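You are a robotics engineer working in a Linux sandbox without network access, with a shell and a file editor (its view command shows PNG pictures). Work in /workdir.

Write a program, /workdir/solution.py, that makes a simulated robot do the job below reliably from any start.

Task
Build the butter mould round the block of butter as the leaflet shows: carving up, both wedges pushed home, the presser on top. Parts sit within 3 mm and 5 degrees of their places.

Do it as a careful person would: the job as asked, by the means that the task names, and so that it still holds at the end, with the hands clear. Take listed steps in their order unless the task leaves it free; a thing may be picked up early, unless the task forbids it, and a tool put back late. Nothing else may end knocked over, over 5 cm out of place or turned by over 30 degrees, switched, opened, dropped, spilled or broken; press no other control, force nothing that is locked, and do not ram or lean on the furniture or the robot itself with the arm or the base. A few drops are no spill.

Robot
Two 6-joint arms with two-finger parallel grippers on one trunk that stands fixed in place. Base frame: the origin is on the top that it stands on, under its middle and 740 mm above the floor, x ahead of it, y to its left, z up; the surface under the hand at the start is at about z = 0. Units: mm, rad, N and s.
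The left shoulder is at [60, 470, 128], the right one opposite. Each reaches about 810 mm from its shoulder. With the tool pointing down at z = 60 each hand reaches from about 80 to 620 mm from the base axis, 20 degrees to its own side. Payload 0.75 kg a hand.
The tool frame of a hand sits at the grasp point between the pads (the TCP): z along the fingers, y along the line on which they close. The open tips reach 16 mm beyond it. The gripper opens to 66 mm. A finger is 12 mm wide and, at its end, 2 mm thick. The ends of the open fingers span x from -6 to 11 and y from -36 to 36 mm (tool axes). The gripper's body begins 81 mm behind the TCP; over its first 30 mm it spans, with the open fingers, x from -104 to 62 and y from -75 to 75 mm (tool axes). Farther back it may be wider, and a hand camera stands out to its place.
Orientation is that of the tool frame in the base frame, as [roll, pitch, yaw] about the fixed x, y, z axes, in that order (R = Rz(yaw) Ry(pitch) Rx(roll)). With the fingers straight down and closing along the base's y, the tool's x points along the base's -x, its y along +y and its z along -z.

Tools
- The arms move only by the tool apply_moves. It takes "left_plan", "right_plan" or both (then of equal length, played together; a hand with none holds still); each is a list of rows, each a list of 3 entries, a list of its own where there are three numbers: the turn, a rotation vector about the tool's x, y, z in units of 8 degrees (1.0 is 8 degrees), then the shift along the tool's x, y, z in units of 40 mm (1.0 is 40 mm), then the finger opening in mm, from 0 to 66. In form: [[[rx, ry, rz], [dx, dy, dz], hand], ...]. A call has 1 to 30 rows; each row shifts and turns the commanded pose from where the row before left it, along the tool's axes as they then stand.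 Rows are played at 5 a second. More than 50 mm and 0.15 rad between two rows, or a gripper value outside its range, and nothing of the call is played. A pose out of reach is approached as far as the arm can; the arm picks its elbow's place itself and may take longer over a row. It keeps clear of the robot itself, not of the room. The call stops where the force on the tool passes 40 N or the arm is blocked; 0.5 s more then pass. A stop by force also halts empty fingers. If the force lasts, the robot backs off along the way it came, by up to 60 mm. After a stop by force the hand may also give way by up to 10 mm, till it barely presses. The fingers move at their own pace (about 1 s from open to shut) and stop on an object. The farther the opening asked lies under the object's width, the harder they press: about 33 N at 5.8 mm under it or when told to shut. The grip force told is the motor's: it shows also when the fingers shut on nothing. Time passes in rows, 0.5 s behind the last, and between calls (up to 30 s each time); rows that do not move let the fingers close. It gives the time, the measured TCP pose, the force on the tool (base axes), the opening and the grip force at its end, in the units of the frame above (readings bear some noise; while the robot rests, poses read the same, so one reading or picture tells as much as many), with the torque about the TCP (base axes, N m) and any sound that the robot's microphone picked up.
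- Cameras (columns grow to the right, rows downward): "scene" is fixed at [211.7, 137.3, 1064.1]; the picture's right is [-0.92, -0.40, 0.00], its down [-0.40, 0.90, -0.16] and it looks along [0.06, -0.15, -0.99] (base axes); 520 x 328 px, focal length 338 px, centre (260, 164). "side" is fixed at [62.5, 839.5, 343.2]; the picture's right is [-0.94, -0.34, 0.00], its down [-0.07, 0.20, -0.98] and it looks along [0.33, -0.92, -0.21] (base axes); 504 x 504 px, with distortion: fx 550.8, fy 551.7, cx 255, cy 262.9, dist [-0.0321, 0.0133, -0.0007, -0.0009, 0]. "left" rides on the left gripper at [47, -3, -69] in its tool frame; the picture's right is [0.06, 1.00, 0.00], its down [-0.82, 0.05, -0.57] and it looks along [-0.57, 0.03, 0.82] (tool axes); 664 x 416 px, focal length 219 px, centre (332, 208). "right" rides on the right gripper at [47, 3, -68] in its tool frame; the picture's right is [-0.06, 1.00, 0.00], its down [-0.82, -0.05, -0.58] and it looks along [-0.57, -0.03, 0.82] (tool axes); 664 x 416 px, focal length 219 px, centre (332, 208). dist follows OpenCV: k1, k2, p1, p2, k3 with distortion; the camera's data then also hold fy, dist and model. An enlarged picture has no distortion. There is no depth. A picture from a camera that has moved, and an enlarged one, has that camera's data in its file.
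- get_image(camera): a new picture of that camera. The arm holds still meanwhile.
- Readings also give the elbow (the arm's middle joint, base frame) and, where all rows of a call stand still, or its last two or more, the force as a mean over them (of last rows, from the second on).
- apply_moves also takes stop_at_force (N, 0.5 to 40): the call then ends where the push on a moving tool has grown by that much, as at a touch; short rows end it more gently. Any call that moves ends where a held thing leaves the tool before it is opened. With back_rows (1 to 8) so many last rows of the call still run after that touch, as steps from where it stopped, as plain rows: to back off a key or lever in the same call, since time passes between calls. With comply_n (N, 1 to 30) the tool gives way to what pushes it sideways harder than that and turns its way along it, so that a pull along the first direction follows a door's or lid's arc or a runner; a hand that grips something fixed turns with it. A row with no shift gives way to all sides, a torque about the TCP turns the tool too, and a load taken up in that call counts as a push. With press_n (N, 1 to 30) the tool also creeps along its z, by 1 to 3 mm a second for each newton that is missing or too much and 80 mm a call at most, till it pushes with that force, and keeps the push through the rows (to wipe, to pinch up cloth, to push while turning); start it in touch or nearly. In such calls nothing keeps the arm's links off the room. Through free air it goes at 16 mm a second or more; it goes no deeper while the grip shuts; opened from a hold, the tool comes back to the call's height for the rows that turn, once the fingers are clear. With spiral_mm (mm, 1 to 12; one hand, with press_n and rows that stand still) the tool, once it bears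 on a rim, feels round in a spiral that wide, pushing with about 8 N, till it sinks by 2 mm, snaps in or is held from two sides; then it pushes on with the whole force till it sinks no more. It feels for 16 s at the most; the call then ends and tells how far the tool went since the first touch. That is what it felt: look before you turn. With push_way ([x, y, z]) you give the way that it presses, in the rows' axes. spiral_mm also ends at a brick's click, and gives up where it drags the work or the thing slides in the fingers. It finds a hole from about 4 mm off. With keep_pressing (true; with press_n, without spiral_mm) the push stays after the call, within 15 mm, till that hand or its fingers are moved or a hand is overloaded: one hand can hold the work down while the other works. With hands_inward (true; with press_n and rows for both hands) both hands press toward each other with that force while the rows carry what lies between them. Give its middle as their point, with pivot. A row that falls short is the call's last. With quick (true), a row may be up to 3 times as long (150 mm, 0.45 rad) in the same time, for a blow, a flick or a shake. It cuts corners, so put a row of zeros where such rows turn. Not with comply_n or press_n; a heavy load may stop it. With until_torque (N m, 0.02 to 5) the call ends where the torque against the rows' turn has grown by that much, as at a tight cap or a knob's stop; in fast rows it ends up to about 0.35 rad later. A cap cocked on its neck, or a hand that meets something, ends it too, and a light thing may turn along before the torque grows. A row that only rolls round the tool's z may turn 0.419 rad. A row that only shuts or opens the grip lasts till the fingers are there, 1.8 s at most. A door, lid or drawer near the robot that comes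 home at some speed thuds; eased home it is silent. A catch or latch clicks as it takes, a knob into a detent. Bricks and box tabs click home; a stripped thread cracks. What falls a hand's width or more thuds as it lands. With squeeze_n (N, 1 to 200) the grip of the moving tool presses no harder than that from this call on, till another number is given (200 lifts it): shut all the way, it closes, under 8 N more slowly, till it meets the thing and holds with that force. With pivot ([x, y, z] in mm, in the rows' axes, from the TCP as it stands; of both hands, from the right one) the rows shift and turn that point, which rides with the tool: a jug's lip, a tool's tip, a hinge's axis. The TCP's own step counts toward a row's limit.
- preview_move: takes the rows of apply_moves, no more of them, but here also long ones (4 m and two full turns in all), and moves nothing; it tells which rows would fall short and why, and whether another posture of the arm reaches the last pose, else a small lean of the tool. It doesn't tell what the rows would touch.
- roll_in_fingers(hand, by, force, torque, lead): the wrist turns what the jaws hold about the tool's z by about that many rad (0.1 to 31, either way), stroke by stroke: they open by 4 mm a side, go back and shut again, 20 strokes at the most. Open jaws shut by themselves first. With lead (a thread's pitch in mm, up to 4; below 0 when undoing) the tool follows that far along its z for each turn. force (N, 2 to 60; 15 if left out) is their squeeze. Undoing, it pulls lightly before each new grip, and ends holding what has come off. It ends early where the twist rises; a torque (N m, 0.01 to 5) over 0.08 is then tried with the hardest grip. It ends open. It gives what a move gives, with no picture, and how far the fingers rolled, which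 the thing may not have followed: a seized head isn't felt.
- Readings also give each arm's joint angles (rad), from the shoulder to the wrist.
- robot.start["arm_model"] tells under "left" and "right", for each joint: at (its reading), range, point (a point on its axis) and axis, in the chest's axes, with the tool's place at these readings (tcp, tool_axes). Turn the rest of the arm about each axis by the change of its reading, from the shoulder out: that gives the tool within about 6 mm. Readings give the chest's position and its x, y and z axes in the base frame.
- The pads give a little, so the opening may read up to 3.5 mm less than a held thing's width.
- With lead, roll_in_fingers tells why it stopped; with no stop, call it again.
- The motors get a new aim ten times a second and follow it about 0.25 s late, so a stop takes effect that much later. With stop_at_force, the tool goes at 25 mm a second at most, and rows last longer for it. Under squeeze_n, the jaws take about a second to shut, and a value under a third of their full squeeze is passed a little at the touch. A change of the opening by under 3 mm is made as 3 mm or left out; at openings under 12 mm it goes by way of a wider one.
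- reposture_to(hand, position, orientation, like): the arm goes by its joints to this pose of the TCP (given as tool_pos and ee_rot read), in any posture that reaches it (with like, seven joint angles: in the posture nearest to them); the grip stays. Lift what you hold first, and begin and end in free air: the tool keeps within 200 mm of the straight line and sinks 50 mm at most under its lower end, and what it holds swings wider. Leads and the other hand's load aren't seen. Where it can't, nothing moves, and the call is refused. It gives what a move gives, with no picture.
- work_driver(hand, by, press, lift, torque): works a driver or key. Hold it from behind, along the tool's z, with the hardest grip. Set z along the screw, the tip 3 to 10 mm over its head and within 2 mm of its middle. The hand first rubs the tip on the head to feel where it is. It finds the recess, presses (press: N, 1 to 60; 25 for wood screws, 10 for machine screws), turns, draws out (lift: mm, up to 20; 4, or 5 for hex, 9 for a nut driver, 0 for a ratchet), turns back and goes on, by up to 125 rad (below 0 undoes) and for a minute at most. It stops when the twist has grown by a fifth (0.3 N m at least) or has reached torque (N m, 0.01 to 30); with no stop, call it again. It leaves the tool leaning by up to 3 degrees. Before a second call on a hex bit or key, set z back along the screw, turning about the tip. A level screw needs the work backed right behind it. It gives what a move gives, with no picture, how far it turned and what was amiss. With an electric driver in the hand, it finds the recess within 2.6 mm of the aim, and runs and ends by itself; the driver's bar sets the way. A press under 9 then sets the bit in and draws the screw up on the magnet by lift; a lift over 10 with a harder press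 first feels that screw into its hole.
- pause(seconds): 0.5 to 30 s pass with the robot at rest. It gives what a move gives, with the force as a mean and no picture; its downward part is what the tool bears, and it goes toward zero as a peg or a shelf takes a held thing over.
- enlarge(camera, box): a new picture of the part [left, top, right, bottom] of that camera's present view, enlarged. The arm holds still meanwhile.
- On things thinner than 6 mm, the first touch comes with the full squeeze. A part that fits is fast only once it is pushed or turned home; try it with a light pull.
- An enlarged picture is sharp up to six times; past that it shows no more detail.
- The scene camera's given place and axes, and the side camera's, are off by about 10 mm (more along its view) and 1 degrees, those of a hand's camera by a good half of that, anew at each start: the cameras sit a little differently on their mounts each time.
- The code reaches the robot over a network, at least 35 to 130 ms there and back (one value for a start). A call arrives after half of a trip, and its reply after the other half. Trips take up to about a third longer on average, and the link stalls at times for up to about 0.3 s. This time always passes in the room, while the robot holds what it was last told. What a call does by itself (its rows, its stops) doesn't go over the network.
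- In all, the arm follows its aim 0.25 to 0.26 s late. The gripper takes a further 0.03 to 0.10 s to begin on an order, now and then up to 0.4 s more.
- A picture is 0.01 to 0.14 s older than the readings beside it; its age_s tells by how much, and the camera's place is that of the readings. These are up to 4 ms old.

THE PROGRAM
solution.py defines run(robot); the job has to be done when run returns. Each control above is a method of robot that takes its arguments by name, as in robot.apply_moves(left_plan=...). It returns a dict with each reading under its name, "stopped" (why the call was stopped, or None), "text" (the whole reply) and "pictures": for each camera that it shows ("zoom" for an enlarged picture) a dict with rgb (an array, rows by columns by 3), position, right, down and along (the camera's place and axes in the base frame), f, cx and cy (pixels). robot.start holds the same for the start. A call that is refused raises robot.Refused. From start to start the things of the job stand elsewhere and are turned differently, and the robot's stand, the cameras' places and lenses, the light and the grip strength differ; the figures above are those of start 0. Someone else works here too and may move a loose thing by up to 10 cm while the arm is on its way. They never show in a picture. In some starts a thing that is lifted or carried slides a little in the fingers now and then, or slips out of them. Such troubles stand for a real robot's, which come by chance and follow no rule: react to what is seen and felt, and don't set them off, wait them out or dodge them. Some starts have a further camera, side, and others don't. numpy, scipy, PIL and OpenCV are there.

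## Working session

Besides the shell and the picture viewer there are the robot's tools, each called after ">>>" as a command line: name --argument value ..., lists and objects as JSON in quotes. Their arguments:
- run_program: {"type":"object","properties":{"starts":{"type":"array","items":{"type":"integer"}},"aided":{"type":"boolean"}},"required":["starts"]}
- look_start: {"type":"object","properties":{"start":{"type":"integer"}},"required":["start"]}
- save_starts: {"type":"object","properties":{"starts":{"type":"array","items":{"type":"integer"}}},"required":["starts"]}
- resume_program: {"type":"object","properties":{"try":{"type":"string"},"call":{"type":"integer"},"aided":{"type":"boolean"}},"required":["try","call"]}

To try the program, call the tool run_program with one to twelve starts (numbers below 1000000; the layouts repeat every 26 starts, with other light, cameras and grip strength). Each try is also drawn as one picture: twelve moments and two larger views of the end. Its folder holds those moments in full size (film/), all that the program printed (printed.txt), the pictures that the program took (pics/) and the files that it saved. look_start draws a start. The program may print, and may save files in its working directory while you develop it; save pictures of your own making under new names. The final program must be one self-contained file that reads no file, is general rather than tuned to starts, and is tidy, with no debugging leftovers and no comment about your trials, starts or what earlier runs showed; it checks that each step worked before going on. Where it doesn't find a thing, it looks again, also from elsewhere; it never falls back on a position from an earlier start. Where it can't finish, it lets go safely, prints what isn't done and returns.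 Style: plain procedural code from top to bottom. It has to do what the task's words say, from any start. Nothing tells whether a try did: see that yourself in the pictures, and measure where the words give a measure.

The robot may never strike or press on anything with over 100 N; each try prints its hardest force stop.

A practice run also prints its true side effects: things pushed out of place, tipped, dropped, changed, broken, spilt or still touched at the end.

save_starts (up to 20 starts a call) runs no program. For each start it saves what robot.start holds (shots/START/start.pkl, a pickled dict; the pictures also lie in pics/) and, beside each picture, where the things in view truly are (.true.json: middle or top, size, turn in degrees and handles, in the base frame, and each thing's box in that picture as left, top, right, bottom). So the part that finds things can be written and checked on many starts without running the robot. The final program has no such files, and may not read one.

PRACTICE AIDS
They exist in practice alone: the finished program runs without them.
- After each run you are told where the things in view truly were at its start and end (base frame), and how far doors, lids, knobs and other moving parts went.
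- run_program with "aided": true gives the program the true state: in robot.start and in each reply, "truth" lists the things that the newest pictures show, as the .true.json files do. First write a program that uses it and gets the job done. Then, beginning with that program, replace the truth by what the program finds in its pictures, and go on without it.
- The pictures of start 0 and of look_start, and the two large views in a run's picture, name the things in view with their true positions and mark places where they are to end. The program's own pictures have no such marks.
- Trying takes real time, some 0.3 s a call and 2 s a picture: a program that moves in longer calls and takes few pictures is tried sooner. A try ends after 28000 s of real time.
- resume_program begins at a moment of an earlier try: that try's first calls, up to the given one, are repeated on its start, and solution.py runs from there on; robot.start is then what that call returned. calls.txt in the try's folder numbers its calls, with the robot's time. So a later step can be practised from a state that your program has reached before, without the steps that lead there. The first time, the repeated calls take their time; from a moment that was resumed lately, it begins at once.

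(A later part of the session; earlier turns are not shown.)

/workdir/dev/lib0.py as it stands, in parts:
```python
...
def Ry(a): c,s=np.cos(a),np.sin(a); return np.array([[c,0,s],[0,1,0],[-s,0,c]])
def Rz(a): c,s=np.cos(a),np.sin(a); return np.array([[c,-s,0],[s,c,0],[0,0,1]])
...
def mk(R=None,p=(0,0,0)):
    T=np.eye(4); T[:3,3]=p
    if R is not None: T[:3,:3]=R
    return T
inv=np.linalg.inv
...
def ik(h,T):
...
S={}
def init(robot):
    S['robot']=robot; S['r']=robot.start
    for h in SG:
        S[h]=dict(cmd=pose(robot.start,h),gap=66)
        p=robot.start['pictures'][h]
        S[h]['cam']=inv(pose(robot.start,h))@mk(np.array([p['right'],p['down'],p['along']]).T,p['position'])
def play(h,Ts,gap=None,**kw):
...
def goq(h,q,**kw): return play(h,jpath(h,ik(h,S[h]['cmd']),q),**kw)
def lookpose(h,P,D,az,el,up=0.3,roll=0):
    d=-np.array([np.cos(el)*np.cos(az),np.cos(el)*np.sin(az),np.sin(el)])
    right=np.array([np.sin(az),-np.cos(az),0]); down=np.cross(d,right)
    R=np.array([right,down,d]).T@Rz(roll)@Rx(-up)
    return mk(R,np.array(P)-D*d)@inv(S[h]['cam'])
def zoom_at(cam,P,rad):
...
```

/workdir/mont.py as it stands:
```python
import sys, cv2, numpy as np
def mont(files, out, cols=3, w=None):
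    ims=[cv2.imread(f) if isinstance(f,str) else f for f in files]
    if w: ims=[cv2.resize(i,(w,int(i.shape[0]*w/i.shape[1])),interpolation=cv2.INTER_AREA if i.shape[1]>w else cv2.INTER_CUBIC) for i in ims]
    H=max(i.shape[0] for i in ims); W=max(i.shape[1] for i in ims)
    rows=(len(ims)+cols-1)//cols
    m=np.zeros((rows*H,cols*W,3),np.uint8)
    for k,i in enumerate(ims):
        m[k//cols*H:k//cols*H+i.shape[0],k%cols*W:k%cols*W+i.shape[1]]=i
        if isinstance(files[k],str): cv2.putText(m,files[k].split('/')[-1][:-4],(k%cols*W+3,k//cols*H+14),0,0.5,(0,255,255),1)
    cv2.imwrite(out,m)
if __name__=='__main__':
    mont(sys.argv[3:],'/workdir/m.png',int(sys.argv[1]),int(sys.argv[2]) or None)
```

View /workdir/m.png

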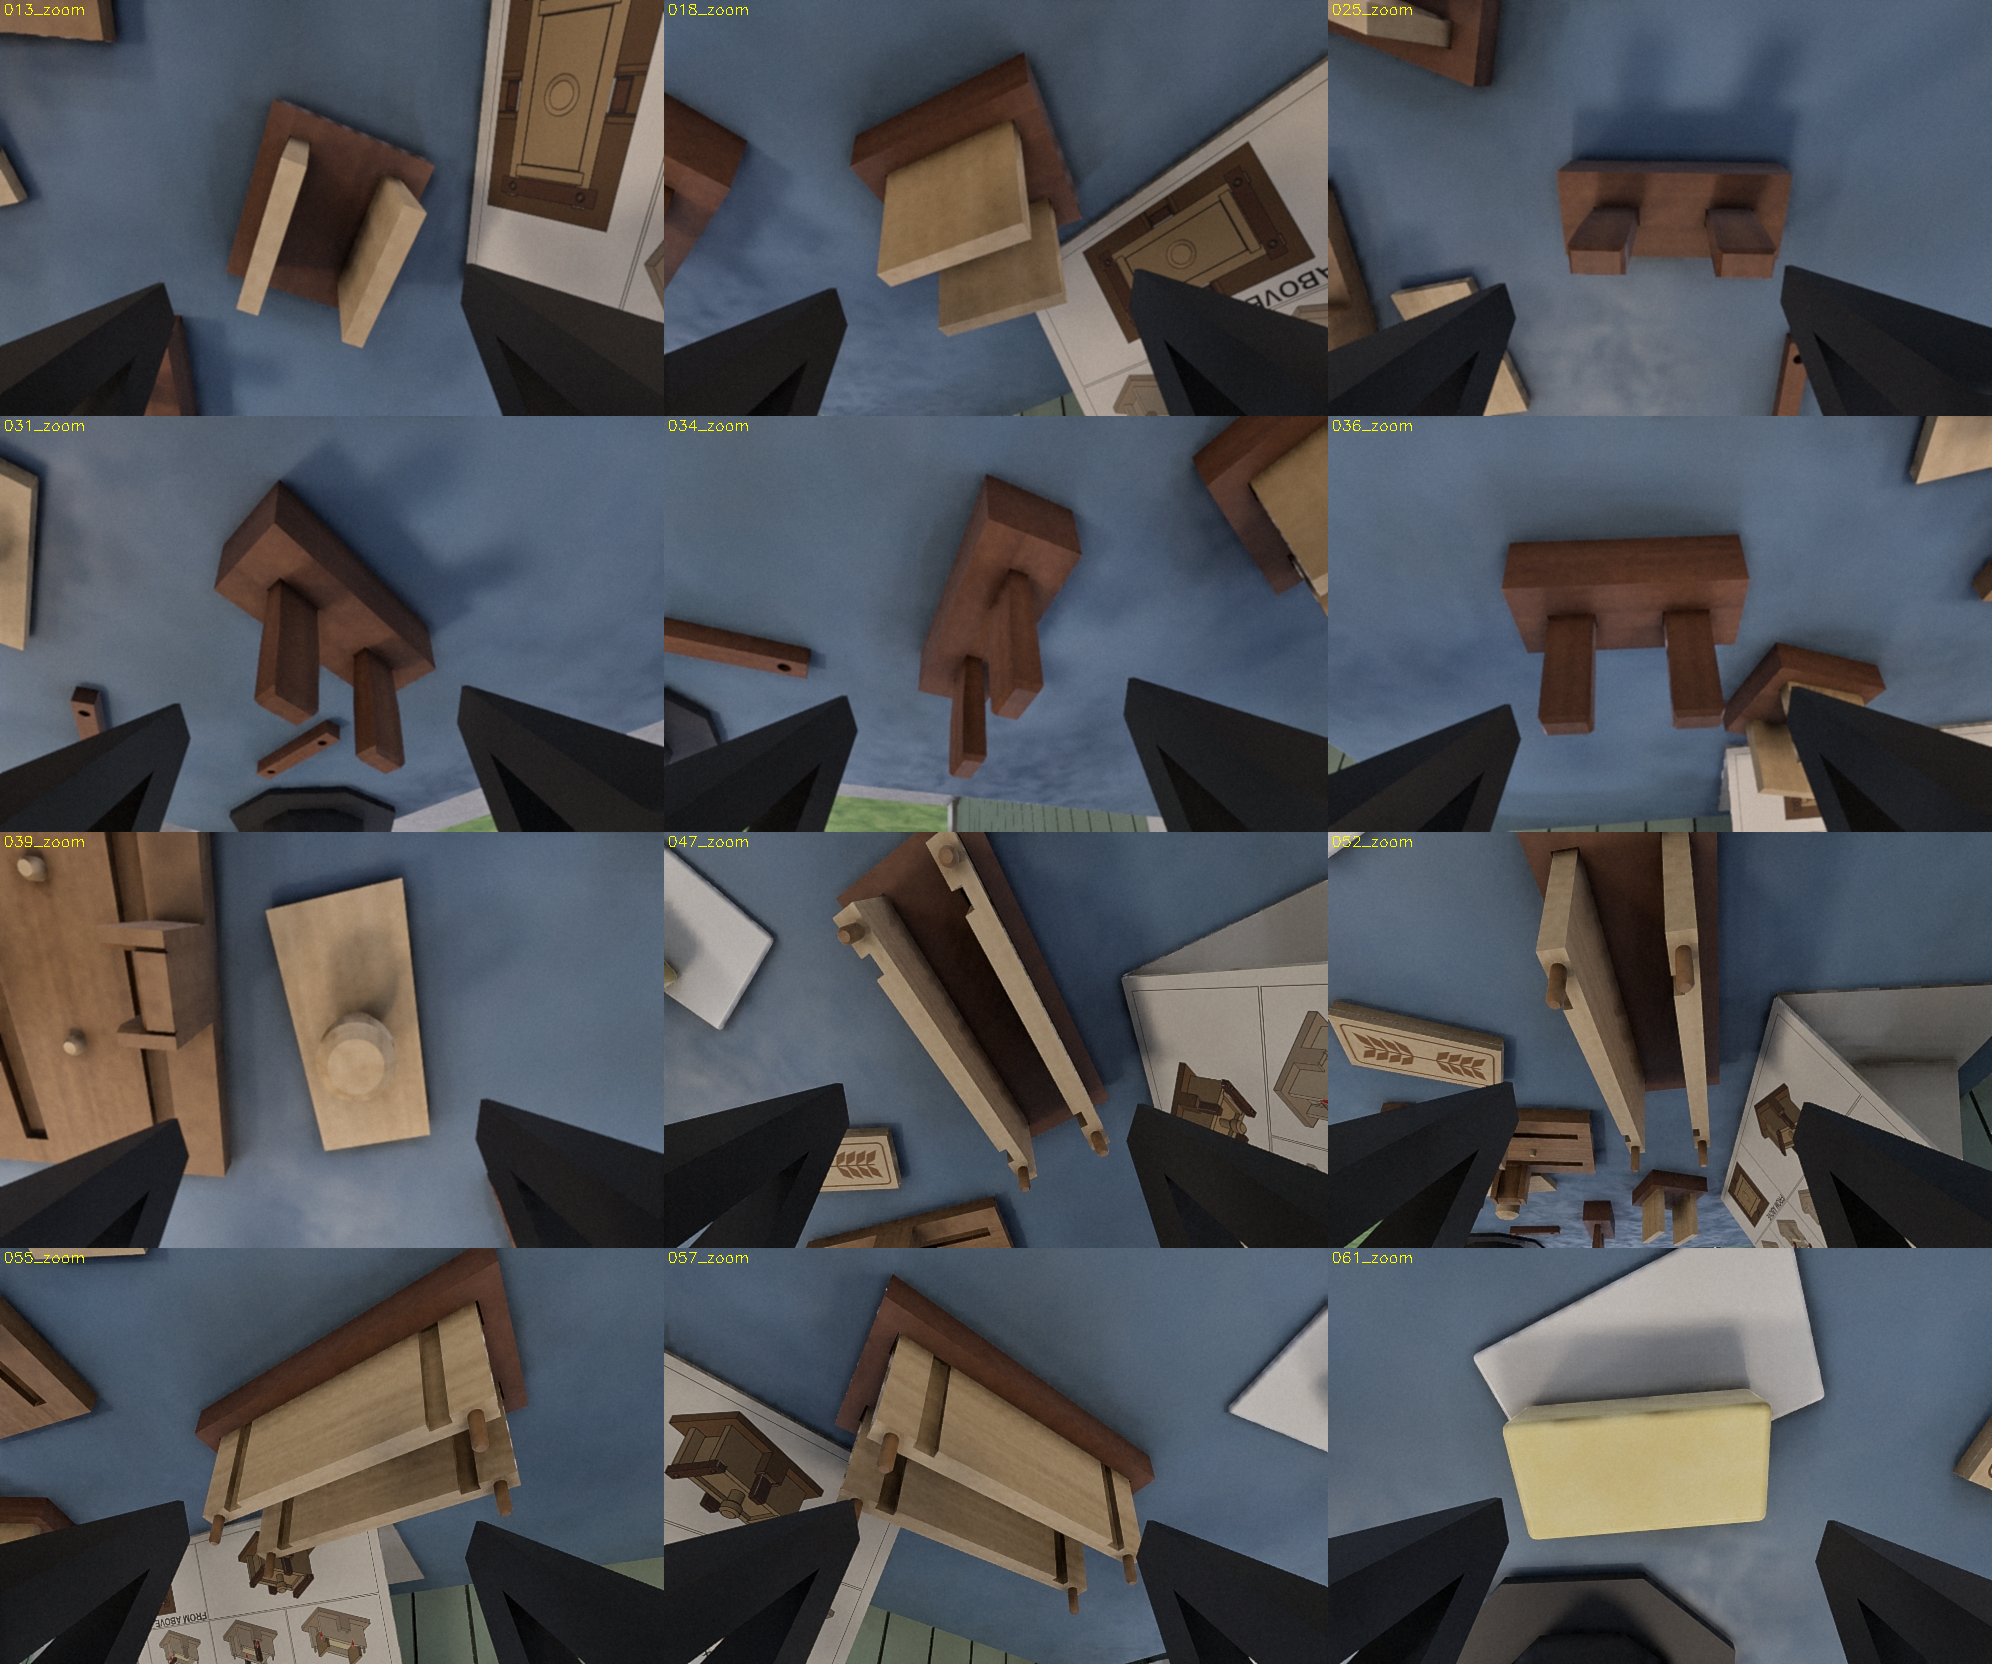

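```bash
cd /workdir
cat > dev/vis0.py <<'E'
import numpy as np, cv2, json
from scipy.spatial.transform import Rotation as Rot
from lib0 import mk, Rx, Ry, Rz, inv
COL={'table':(80,105,130),'oak':(150,110,80),'beech':(185,160,120),'walnut':(105,62,50),'pin':(130,90,60),'butter':(215,205,135),'white':(195,195,200),'black':(35,35,37),'ink':(120,80,55),'hole':(25,15,12)}
def rect(x0,x1,y0,y1,z): return np.array([[x0,y0,z],[x1,y0,z],[x1,y1,z],[x0,y1,z]],float)
def ring(x,y,r,z,n=12):
    a=np.arange(n)*2*np.pi/n; return np.c_[x+r*np.cos(a),y+r*np.sin(a),np.full(n,z)]
def loft(lo,hi,mat):
    V=np.r_[lo,hi]; c=V.mean(0); nx=np.roll(lo,-1,0); nh=np.roll(hi,-1,0)
    N=np.r_[np.cross(nh-lo,hi-nx),[np.cross(lo[1]-lo[0],lo[2]-lo[1]),np.cross(hi[1]-hi[0],hi[2]-hi[1])]]
    P=np.r_[lo,lo[:1],hi[:1]]; N/=np.linalg.norm(N,axis=1)[:,None]; N*=np.sign(np.sum(N*(P-c),1))[:,None]
    E=np.r_[np.stack([lo,nx],1),np.stack([hi,nh],1),np.stack([lo,hi],1)]
    return dict(N=N,d=np.sum(N*P,1),E=E,c=c,r=np.linalg.norm(V-c,axis=1).max(),col=np.log(COL[mat]),V=V)
def box(x0,x1,y0,y1,z0,z1,mat): return loft(rect(x0,x1,y0,y1,z0),rect(x0,x1,y0,y1,z1),mat)
def turned(x,y,prof,mat,n=12): return [loft(ring(x,y,r0,z0,n),ring(x,y,r1,z1,n),mat) for (r0,z0),(r1,z1) in zip(prof,prof[1:])]
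def mirror(pieces,sx,sy):
    out=[]
    for p in pieces:
        m=np.array([sx,sy,1.]); out.append(dict(p,N=p['N']*m,E=p['E']*m,c=p['c']*m,V=p['V']*m))
    return out
NODES={}
def add(name,parent,pose,shape=()): NODES[name]=dict(parent=parent,pose=pose,shape=shape)
def world(name):
    n=NODES[name]; return n['pose'] if n['parent'] is None else world(n['parent'])@n['pose']
def under(name,top):
    while name is not None and name!=top: name=NODES[name]['parent']
    return name is not None
def expm(x): return mk(Rot.from_rotvec(x[3:]).as_matrix(),x[:3])
def logm(T): return np.r_[T[:3,3],Rot.from_matrix(T[:3,:3]).as_rotvec()]
def app(T,P): return P@T[:3,:3].T+T[:3,3]
def project(v,P):
    c=app(inv(world(v['cam'])),P); return v['f']*c[...,:2]/np.maximum(c[...,2:],1)+v['c'],c[...,2]
def cast(v,uv):
    C=world(v['cam']); D=np.c_[(uv-v['c'])/v['f'],np.ones(len(uv))]@C[:3,:3].T
    depth=np.where(D[:,2]<-1e-3,-C[2,3]/np.minimum(D[:,2],-1e-3),1e4); nor=np.tile([0,0,1.],(len(uv),1)); col=np.tile(np.log(COL['table']),(len(uv),1)); who=np.full(len(uv),-1)
    L=np.linalg.norm(D,axis=1)
    for k,(name,n) in enumerate(NODES.items()):
        if not n['shape']: continue
        W=world(name); o=app(inv(W),C[:3,3]); d=D@W[:3,:3]
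        for p in n['shape']:
            w=p['c']-o; i=np.flatnonzero((d@w/L)**2>w@w-p['r']**2)
            if not len(i): continue
            den=d[i]@p['N'].T; t=(p['d']-p['N']@o)/np.where(np.abs(den)<1e-9,1e-9,den)
            ti=np.where(den<0,t,-1e9); f=ti.argmax(1); tin=ti.max(1); tout=np.where(den>=0,t,1e9).min(1)
            hit=(tin<tout)&(tin>0)&(tin<depth[i]); j=i[hit]
            depth[j]=tin[hit]; nor[j]=p['N'][f[hit]]@W[:3,:3].T; col[j]=p['col']; who[j]=k
    return depth,nor,col,who
FEAT=np.array([[1/3,1/3,1/3],[0.9,0,-0.9],[-0.6,1.2,-0.6]])
def samples(v,names,step=7,margin=6):
    """Visible edge points of the named things."""
    H,Wd=v['img'].shape[:2]; out=[]
    for b,name in enumerate(names):
        E=np.concatenate([p['E'] for p in NODES[name]['shape']]); W=world(name)
        uv,z=project(v,app(W,E)); ln=np.linalg.norm(uv[:,1]-uv[:,0],axis=1)
        cnt=np.where(z.max(1)>15,np.clip(np.round(ln/step),ln>2.5,150),0).astype(int)
        e=np.repeat(np.arange(len(E)),cnt); t=(np.arange(len(e))-np.repeat(np.cumsum(cnt)-cnt,cnt)+0.5)/cnt[e]
        P=E[e,0]+(E[e,1]-E[e,0])*t[:,None]; Q=P+0.01*(E[e,1]-E[e,0])/np.linalg.norm(E[e,1]-E[e,0],axis=1)[:,None]
        u,z=project(v,app(W,P)); tg=project(v,app(W,Q))[0]-u; tg/=np.linalg.norm(tg,axis=1)[:,None]+1e-12
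        ok=(z>15)&(u[:,0]>margin)&(u[:,0]<Wd-margin)&(u[:,1]>margin)&(u[:,1]<H-margin)
        out.append(np.c_[P,u,-tg[:,1],tg[:,0],z,np.full(len(e),b),e,t][ok])
    A=np.concatenate(out); u,n,z=A[:,3:5],A[:,5:7],A[:,7]; N=len(A)
    dep,nor,col,who=cast(v,np.r_[u-0.25*n,u+0.25*n,u-2.5*n,u+2.5*n])
    dep=dep.reshape(4,N); nor=nor.reshape(4,N,3); col=col.reshape(4,N,3)
    look=col+0.45*np.clip(nor[...,2:],0,1)
    tol=0.4+2.0*z/v['f']
    seen=(dep[:2].min(0)>z-tol)&(dep[:2].min(0)<z+4*tol)
    bend=np.sum(nor[0]*nor[1],1)<0.8; tint=np.abs(col[0]-col[1]).max(1)>0.05; jump=np.abs(dep[0]-dep[1])>4+4*tol
    # an edge with another one right beside it cannot be placed
    clean=(np.abs(look[2]-look[0]).max(1)<0.15)&(np.abs(look[3]-look[1]).max(1)<0.15)
    same=~tint&~bend
    ok=seen&(bend|tint|jump)&clean
    want=(look[1]-look[0])@FEAT.T
    return dict(P=A[ok,:3],n=n[ok],body=A[ok,8].astype(int),e=A[ok,9].astype(int),t=A[ok,10],want=want[ok],names=names,faint=same[ok])
def place(v,s):
    X=np.zeros_like(s['P'])
    for b,name in enumerate(s['names']): m=s['body']==b; X[m]=app(world(name),s['P'][m])
    return (X,)+project(v,X)
def response(grad,want):
    size=np.linalg.norm(want,axis=-1,keepdims=True)
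    signed=np.sum(grad*want/(size+1e-9),-1)
    return np.where(size[...,0]>0.2,np.maximum(signed,-0.25*signed),0.7*np.abs(grad[...,0]))
def find_edges(v,s,u,sig):
    R=int(2.5*sig)+4; o=np.arange(-R,R+1); n=s['n']; tg=np.c_[n[:,1],-n[:,0]]
    prof=0
    for k in (-2,-1,0,1,2):
        g=(u[:,None]+k*tg[:,None]+o[None,:,None]*n[:,None]-0.5).astype(np.float32)
        prof=prof+cv2.remap(v['img'],g[...,0],g[...,1],cv2.INTER_LINEAR,borderMode=cv2.BORDER_REPLICATE)/5
    lev=cv2.blur(prof,(9,1))+12
    d=cv2.filter2D(prof,-1,np.array([[-0.25,-0.5,0,0.5,0.25]]))
    r=response((d/lev)@FEAT.T,s['want'][:,None])
    peak=np.zeros(r.shape,bool); peak[:,2:-2]=(r[:,2:-2]>r[:,1:-3])&(r[:,2:-2]>=r[:,3:-1])
    sc=peak*r**2/(r**2+0.07**2)*np.exp(-0.5*(o/(sig+0.7))**2)
    k=np.clip(sc.argmax(1),2,len(o)-3); i=np.arange(len(u))
    d=d/lev[i,k][:,None]; r=response(d@FEAT.T,s['want'][:,None])
    a,b,c=r[i,k-1],r[i,k],r[i,k+1]
    off=o[k]+np.clip(0.5*(a-c)/np.minimum(a-2*b+c,-1e-6),-1,1)
    return u+off[:,None]*n,(sc.max(1)>0)*b**2/(b**2+0.07**2)
def jac(v,s,X,z,free):
    C=world(v['cam']); c=app(inv(C),X)
    g=(v['f']/z)[:,None]*np.c_[s['n'],-np.sum(s['n']*c[:,:2],1)/z]@C[:3,:3].T
    J=np.zeros((len(X),6*len(free)))
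    for k,name in enumerate(free):
        sg=np.array([under(b,name) for b in s['names']])[s['body']]*1.0-under(v['cam'],name)
        W=world(name); gl=g@W[:3,:3]; J[:,6*k:6*k+6]=sg[:,None]*np.c_[gl,np.cross(app(inv(W),X),gl)]
    return J,g
def fit(views,free,sigs=(6,4,2.5,1.5,1,1),prior=None,dims=None):
    """views: list of (view,names). free: name->6 sigmas. dims: (dict, keys, rebuild) to measure sizes too."""
    prior=prior or {k:NODES[k]['pose'].copy() for k in free}; w0=1/np.concatenate([free[k] for k in free])**2
    nd=len(dims[1]) if dims else 0
    if dims: d0=np.array([dims[0][k] for k in dims[1]]); w0=np.r_[w0,np.full(nd,1/1.0**2)]
    for sig in sigs:
        data=[]
        for v,names in views:
            s=samples(v,names); X,u,z=place(v,s); data.append((v,s)+find_edges(v,s,u,sig))
        def pts(s):
            P=np.zeros_like(s['P'])
            for b,name in enumerate(s['names']):
                m=s['body']==b; E=np.concatenate([p['E'] for p in NODES[name]['shape']])[s['e'][m]]; P[m]=E[:,0]+(E[:,1]-E[:,0])*s['t'][m,None]
            return P
        if dims:
            dP=[]
            for k in dims[1]:
                dims[0][k]+=0.01; dims[2](); dP.append([(pts(s)-s['P'])/0.01 for v,s,_,_ in data]); dims[0][k]-=0.01
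            dims[2]()
        for it in range(4):
            x=np.concatenate([logm(inv(prior[k])@NODES[k]['pose']) for k in free])
            if dims: x=np.r_[x,np.array([dims[0][k] for k in dims[1]])-d0]
            A=np.diag(w0); b=-w0*x; stats=[]
            for iv,(v,s,hit,conf) in enumerate(data):
                if dims: s['P']=pts(s)
                X,u,z=place(v,s); r=np.sum((hit-u)*s['n'],1); J,g=jac(v,s,X,z,free)
                if dims:
                    Rb=np.array([world(nm)[:3,:3] for nm in s['names']])[s['body']]
                    J=np.c_[J,np.array([np.einsum('ni,nij,nj->n',g,Rb,dP[k][iv]) for k in range(nd)]).T]
                c=max(0.7,sig*(0.8,0.6,0.45,0.35)[it]); w=conf/(1+(r/c)**2)**2/(1+0.3*sig)**2
                A=A+(J.T*w)@J; b=b+(J.T*w)@r; s['r']=r; s['conf']=conf; s['u']=u
            x=np.linalg.solve(A,b)
            for k,name in enumerate(free): NODES[name]['pose']=NODES[name]['pose']@expm(x[6*k:6*k+6])
            if dims:
                for k,key in enumerate(dims[1]): dims[0][key]+=x[6*len(free)+k]
                dims[2]()
    return data,np.sqrt(np.diag(inv(A)))
def grads(v,blur):
    key=('g',blur)
    if key not in v:
        f=(np.log(cv2.GaussianBlur(v['img'],(0,0),blur)+12)@FEAT.T).astype(np.float32)
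        v[key]=np.stack([cv2.Sobel(f,-1,1,0),cv2.Sobel(f,-1,0,1)],2)*(blur*2.5/8)
    return v[key]
def search(v,names,mover,steps,blur):
    """Best of the given small motions (rows of 6) of one node, by edge agreement."""
    s=samples(v,names,step=10); X,u,z=place(v,s); W=world(mover); G=grads(v,blur); H,Wd=G.shape[:2]
    if len(X)>250:
        i=np.random.default_rng(0).choice(len(X),250,replace=False); X=X[i]; n=s['n'][i]; want=s['want'][i]
    else: n=s['n']; want=s['want']
    L=app(inv(W),X); R=Rot.from_rotvec(steps[:,3:]).as_matrix()
    u,z=project(v,app(W,np.einsum('hij,nj->hni',R,L)+steps[:,None,:3]))
    ok=(u[...,0]>0)&(u[...,0]<Wd)&(u[...,1]>0)&(u[...,1]<H)
    g=G[np.clip(u[...,1].astype(int),0,H-1),np.clip(u[...,0].astype(int),0,Wd-1)]
    al=g[:,:,0]*n[:,:1]+g[:,:,1]*n[:,1:]; cr=g[:,:,0]*n[:,1:]-g[:,:,1]*n[:,:1]
    r=np.maximum(response(al,want[None])-np.linalg.norm(cr,axis=-1),0)
    sc=np.mean(ok*r/(r+0.25),1); k=sc.argmax()
    return expm(steps[k]),sc[k]
def grid(**ax):
    names=['x','y','z','rx','ry','rz']; a=[np.arange(-round(ax[k][0]/ax[k][1]),round(ax[k][0]/ax[k][1])+1)*ax[k][1] if k in ax else [0.] for k in names]
    return np.stack(np.meshgrid(*a,indexing='ij'),-1).reshape(-1,6)
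def load(path,cam):
    j=json.load(open(path.replace('.png','.json')))
    R=np.array([j['right'],j['down'],j['along']]).T; U,_,Vt=np.linalg.svd(R)
    C=mk(U@Vt,j['position'])
    return dict(img=cv2.imread(path)[...,::-1].astype(np.float32),f=j['f'],c=np.array([j['cx'],j['cy']]),cam=cam,C0=C)
def draw(v,s,k=2):
    im=cv2.resize(np.clip(v['img'][...,::-1]*1.25,0,255).astype(np.uint8),None,fx=k,fy=k,interpolation=cv2.INTER_CUBIC)
    X,u,z=place(v,s)
    for i,p in enumerate(u):
        good='r' not in s or (abs(s['r'][i])<1 and s['conf'][i]>0.3)
        cv2.circle(im,(int((p[0]*k-0.5)*16),int((p[1]*k-0.5)*16)),20,(0,255,0) if good else (0,0,255),-1,cv2.LINE_AA,4)
    return im
def rectify(v,T,x0,x1,y0,y1,k=4,g=10):
    xs=np.arange(x0,x1,1/k)+0.5/k; ys=np.arange(y1,y0,-1/k)-0.5/k
    P=np.stack(list(np.meshgrid(xs,ys))+[np.zeros((len(ys),len(xs)))],-1); u,z=project(v,app(T,P)); u=(u-0.5).astype(np.float32)
    im=np.clip(cv2.remap(v['img'],u[...,0],u[...,1],cv2.INTER_CUBIC)[...,::-1]*1.35,0,255).astype(np.uint8).copy()
    for x in range(int(np.ceil(x0/g))*g,int(x1),g):
        for y in range(int(np.ceil(y0/g))*g,int(y1),g): cv2.drawMarker(im,(int((x-x0)*k),int((y1-y)*k)),(0,255,255),0,5)
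        cv2.putText(im,str(x),(int((x-x0)*k)-8,12),0,0.35,(255,255,255))
    for y in range(int(np.ceil(y0/g))*g,int(y1),g): cv2.putText(im,str(y),(0,int((y1-y)*k)+4),0,0.35,(255,255,255))
    return im
E
cat > dev/geo_bed.py <<'E'
import sys; sys.path[:0]=['/workdir/dev','/workdir']
from vis0 import *
from mont import mont
np.set_printoptions(precision=2,suppress=True,linewidth=200)
D=dict(L=105,W=66,H=16,sx=91,s0=29.5,s1=42.5,sz=8,px=32,pr=4,pz=23,pr2=2.5,pz2=26,c0=14,c1=20,cy=44,top=64,bx=12.5,by=54,by0=49)
def bed():
    d=D; m='oak'
    half=[box(-d['L'],d['L'],d['s1'],d['W'],0,d['H'],m),box(-d['sx'],d['sx'],d['s0'],d['s1'],0,d['sz'],m),
      loft(rect(-d['bx'],d['bx'],d['by0'],d['W'],d['H']),rect(-d['bx'],d['bx'],d['by'],d['W'],d['top']),m)]
    q=[box(d['sx'],d['L'],d['s0'],d['s1'],0,d['H'],m),box(d['c0'],d['c1'],d['cy'],d['W'],d['H'],d['top'],m)]
    half+=q+mirror(q,-1,1)+turned(d['px'],0,[(d['pr'],d['H']),(d['pr'],d['pz']),(d['pr2'],d['pz2'])],'beech')
    return [box(-d['L'],d['L'],-d['s0'],d['s0'],0,d['H'],m)]+half+mirror(half,-1,-1)
def rebuild(): NODES['bed']['shape']=bed()
add('bed',None,mk(Rz(np.radians(-7)),(269,44,0)),bed())
views=[]
for k in ['006','009','066','068','071','073']:
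    v=load(f'/workdir/runs/005_start10/pics/{k}_zoom.png','c'+k); add('c'+k,None,v['C0'])
    B=NODES['bed']['pose'].copy()
    for g,b in [(grid(x=(32,4),y=(32,4),z=(10,10),rz=(0.12,0.04)),5),(grid(x=(4,2),y=(4,2),z=(8,4),rz=(0.04,0.02),rx=(0.04,0.04),ry=(0.04,0.04)),3)]:
        M,sc=search(v,['bed'],'bed',g,b); NODES['bed']['pose']=NODES['bed']['pose']@M
    fit([(v,['bed'])],{'bed':[10,10,10,.1,.1,.1]})
    NODES['c'+k]['pose']=B@inv(NODES['bed']['pose'])@v['C0']; NODES['bed']['pose']=B
    print(k,sc,logm(inv(v['C0'])@NODES['c'+k]['pose'])*[1,1,1,57,57,57])
    views.append((v,['bed']))
free={v['cam']:[10,10,10,.1,.1,.1] for v,_ in views}
keys=[k for k in D if k not in('L',)]
for rep in range(2):
    data,sd=fit(views,free,sigs=(4,3,2,1.5,1,1),dims=(D,keys,rebuild))
    print({k:(round(float(D[k]),2),round(float(s),2)) for k,s in zip(keys,sd[-len(keys):])})
mont([draw(v,s,1.5) for v,s,_,_ in [data[i] for i in (0,2,3,4)]],'/workdir/m.png',2)
E
time python3 dev/geo_bed.py
```

```text
006 0.3601597432548435 [13.46 -1.61 -2.67 -2.42 -1.35  2.11]
009 0.44399884936793516 [ 6.6   2.29  1.51  0.62 -3.6   0.79]
066 0.40008868141086307 [ 3.02  0.31  5.65 -1.24  1.04  2.7 ]
068 0.43382452287091533 [-0.35 -2.28  6.16 -2.96 -2.4   0.31]
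071 0.36772184926122775 [ 4.19  2.09  4.63 -1.05  0.54  2.56]
073 0.3688340552866392 [ 1.48 -1.17  4.76 -2.84 -0.38  0.05]
{'W': (66.01, 0.06), 'H': (16.2, 0.16), 'sx': (90.26, 0.11), 's0': (29.77, 0.07), 's1': (42.13, 0.08), 'sz': (10.59, 0.18), 'px': (32.69, 0.16), 'pr': (4.98, 0.13), 'pz': (24.04, 0.29), 'pr2': (2.56, 0.38), 'pz2': (25.88, 0.79), 'c0': (14.84, 0.06), 'c1': (20.01, 0.05), 'cy': (43.94, 0.1), 'top': (62.15, 0.19), 'bx': (13.1, 0.08), 'by': (55.86, 0.11), 'by0': (47.99, 0.16)}
{'W': (66.01, 0.06), 'H': (16.26, 0.16), 'sx': (90.24, 0.11), 's0': (29.79, 0.07), 's1': (42.11, 0.08), 'sz': (10.69, 0.18), 'px': (32.78, 0.17), 'pr': (4.92, 0.14), 'pz': (24.19, 0.29), 'pr2': (2.72, 0.36), 'pz2': (25.81, 0.76), 'c0': (14.85, 0.06), 'c1': (20.02, 0.05), 'cy': (43.95, 0.1), 'top': (62.17, 0.19), 'bx': (13.1, 0.08), 'by': (55.88, 0.1), 'by0': (47.95, 0.16)}
real	0m12.648s
user	0m12.241s
sys	0m2.023s
```

View /workdir/m.png

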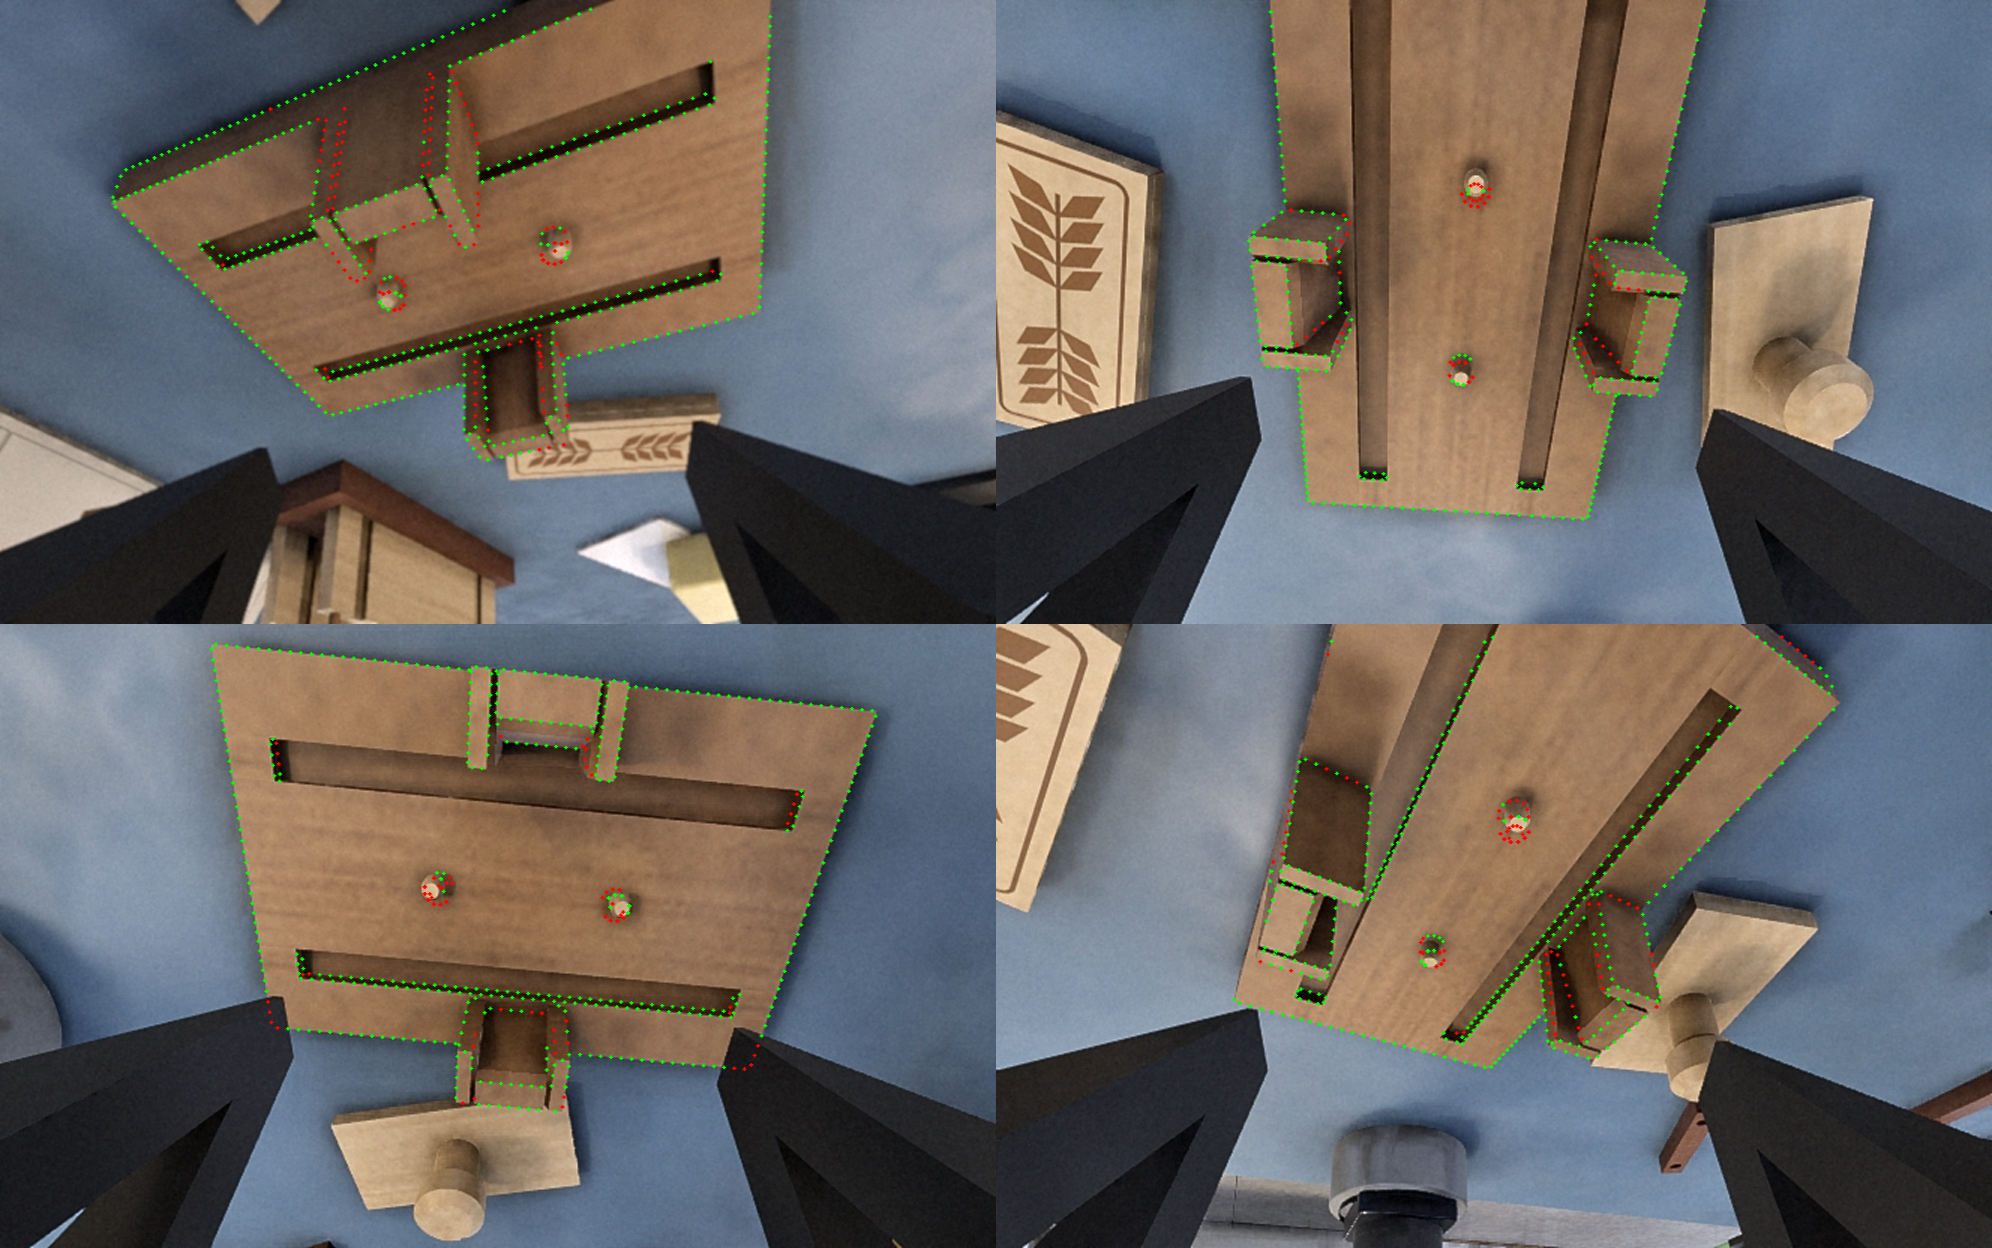

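```bash
cd /workdir; cat dev/lib0.py > solution.py; cat >> solution.py <<'E'
def run(robot):
    init(robot)
    th={}
    for t in robot.start['truth']: th.setdefault(t['name'],[]).append(t)
    def park(h): goq(h,np.array([0.0,-0.3,1.3,0,1.9,0]))
    def fr(name,k=0):
        t=th[name][k]; return mk(Rz(np.radians(t['yaw'])),(t['centre'][0],t['centre'][1],0))
    def view(h,P,D,azs,el,zmin,shots,tag):
        for az in azs:
          for roll in (0,np.pi,1.57,-1.57):
            T=lookpose(h,P,D,az,el,roll=roll); q=ik(h,T)
            if q is None or T[2,3]<zmin or q[2]<0.35 or abs(q[3])>1.7 or q[4]<0.25 or (T[:3,3]-200*T[:3,2])[2]<190: continue
            up=mk(None,(0,0,60))
            q0=ik(h,up@S[h]['cmd']); q1=ik(h,up@T)
            if q0 is None or q1 is None: continue
            goq(h,q0); goq(h,q1); r=goq(h,q)
            if r['stopped']: raise SystemExit
            robot.pause(seconds=2); 
            for (Pz,rad) in shots: zoom_at(h,Pz,rad)
            print(tag,h,round(az,2),el,roll); return
        print('none',tag)
    park('left'); park('right')
    B=fr('butter mould bed'); p=lambda T,*x:(T@np.r_[x,1])[:3]
    ring=lambda a:[a,a+0.3,a-0.3,a+0.6,a-0.6]
    view('left',p(B,0,0,30),190,ring(1.5),1.0,105,[(p(B,0,0,20),85),(p(B,0,-52,40),38),(p(B,32,0,20),22)],'bed')
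    view('left',p(B,0,20,30),190,ring(0.4),1.35,105,[(p(B,0,0,20),115),(p(B,0,52,50),32),(p(B,-80,36,16),28)],'bed')
    view('left',p(B,0,20,30),200,ring(2.6),0.9,105,[(p(B,0,0,20),100),(p(B,0,52,45),38),(p(B,-32,0,20),22)],'bed')
    Pl=fr('carved wheat plate')
    view('left',p(Pl,0,0,10),190,ring(1.5),1.3,100,[(p(Pl,0,0,10),60)],'plate')
    view('left',p(Pl,0,0,10),200,ring(2.5),0.9,100,[(p(Pl,0,0,10),65)],'plate')
    L=fr('long drying block')
    view('left',p(L,-60,0,90),200,ring(2.2),0.7,150,[(p(L,-40,0,60),110),(p(L,-76,-26,98),26)],'side')
    park('left')
    W=fr('wedge block')
    view('right',p(W,0,0,70),200,ring(-1.62),0.75,120,[(p(W,0,0,55),75),(p(W,31,0,75),42)],'wedge')
    view('right',p(W,0,0,70),200,ring(3.1),0.75,120,[(p(W,0,0,55),75),(p(W,31,0,75),42)],'wedge')
    view('right',p(W,0,0,70),200,ring(0),1.4,130,[(p(W,0,0,55),65),(p(W,31,0,90),28)],'wedge')
    Tb=fr('tie bar')
    view('right',p(Tb,0,0,10),190,ring(0),1.35,100,[(p(Tb,0,0,10),60),(p(Tb,0,36,15),20)],'bar')
    view('right',p(Tb,0,0,10),200,ring(-1.),0.9,100,[(p(Tb,0,0,10),60)],'bar')
    Pr=fr('presser')
    view('right',p(Pr,0,0,30),220,ring(-2.2),0.8,110,[(p(Pr,0,0,25),65)],'presser')
    # the gripper, seen from the other hand
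    park('right')
    for yaw in (0,1.57):
        T=mk(Rz(yaw)@Ry(np.pi),(230,90,230)); goq('left',ik('left',T))
        G=lookpose('right',(230,90,290),330,-1.75,0.15,roll=np.pi); q=ik('right',G); print(q,G[:3,3])
        if q is None: G=lookpose('right',(230,90,290),330,-1.75,0.15); q=ik('right',G); print(q,G[:3,3])
        goq('right',q); zoom_at('right',(230,90,320),135); zoom_at('right',(230,90,250),50)
E
```

```text
(no output)
```

>>> run_program --starts '[10]' --aided true

```text
start 10: the program ran to its end; ended at 120 s after 83 calls; force stops 0; side effects: none; picture: runs/006_start10/film.png
truly, at the start (base frame, mm): butter mould bed middle [269.0, 44.0, 32.0], turned -7.0 degrees; carved wheat plate middle [263.0, 202.0, 8.0], turned -21.0 degrees; block of cold butter middle [237.0, 425.0, 28.0], turned -87.0 degrees; grooved side board middle [427.0, 263.0, 61.0], turned -83.0 degrees; grooved side board middle [478.0, 269.0, 61.0], turned -83.0 degrees; end board middle [441.0, -111.0, 48.0], turned -23.0 degrees; end board middle [489.0, -131.0, 48.0], turned -23.0 degrees; wedge middle [341.0, -217.0, 57.0], turned -93.0 degrees; tie bar middle [103.0, -186.0, 8.0], turned -67.0 degrees; wedge middle [338.0, -279.0, 57.0], turned -93.0 degrees; tie bar middle [191.0, -335.0, 8.0], turned -92.0 degrees; presser middle [231.0, -86.0, 30.0], turned 9.0 degrees; long drying block middle [452.0, 266.0, 12.0], turned -83.0 degrees; wedge block middle [339.0, -248.0, 18.0], turned -93.0 degrees; short drying block middle [465.0, -121.0, 12.0], turned -113.0 degrees; butter slab middle [271.0, 417.0, 3.0], turned -68.0 degrees
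truly, at the end (base frame, mm): butter mould bed middle [269.0, 44.0, 32.0], turned -7.0 degrees; carved wheat plate middle [263.0, 202.0, 8.0], turned -21.0 degrees; block of cold butter middle [237.0, 425.0, 28.0], turned -87.0 degrees; grooved side board middle [427.0, 263.0, 61.0], turned -83.0 degrees; grooved side board middle [478.0, 269.0, 61.0], turned -83.0 degrees; end board middle [441.0, -111.0, 48.0], turned -23.0 degrees; end board middle [489.0, -131.0, 48.0], turned -23.0 degrees; wedge middle [341.0, -217.0, 57.0], turned -93.0 degrees; tie bar middle [103.0, -186.0, 8.0], turned -67.0 degrees; wedge middle [338.0, -279.0, 57.0], turned -93.0 degrees; tie bar middle [191.0, -335.0, 8.0], turned -92.0 degrees; presser middle [231.0, -86.0, 30.0], turned 9.0 degrees; wedge block middle [339.0, -248.0, 18.0], turned -93.0 degrees; long drying block middle [452.0, 266.0, 12.0], turned -83.0 degrees; short drying block middle [465.0, -121.0, 12.0], turned -113.0 degrees; butter slab middle [271.0, 417.0, 3.0], turned -68.0 degrees
bed left 1.5 1.0 0
bed left 0.4 1.35 0
bed left 2.6 0.9 0
plate left 1.5 1.3 0
plate left 2.5 0.9 0
side left 2.2 0.7 0
wedge right -1.62 0.75 0
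wedge right 3.1 0.75 0
wedge right 0 1.4 0
bar right 0 1.35 0
bar right -1.0 0.9 0
presser right -2.2 0.8 0
[ 0.91 -0.59  2.64  2.45  0.79  0.55] [ 186.15 -157.4   304.48]
[ 0.91 -0.59  2.64  2.45  0.79  0.55] [ 186.15 -157.4   304.48]
```

```bash
cd /workdir; P=runs/006_start10/pics; ls $P | grep zoom.png | tr '\n' ' '; python3 mont.py 3 0 $(ls $P/*zoom.png | sed -n '2p;3p;5p;8p;9p;13p;15p;17p;19p;21p;23p;24p')
```

```text
009_zoom.png 010_zoom.png 011_zoom.png 017_zoom.png 018_zoom.png 019_zoom.png 025_zoom.png 026_zoom.png 027_zoom.png 033_zoom.png 039_zoom.png 045_zoom.png 046_zoom.png 054_zoom.png 055_zoom.png 061_zoom.png 062_zoom.png 068_zoom.png 069_zoom.png 075_zoom.png 076_zoom.png 082_zoom.png 088_zoom.png 094_zoom.png 095_zoom.png 098_zoom.png 099_zoom.png 
```

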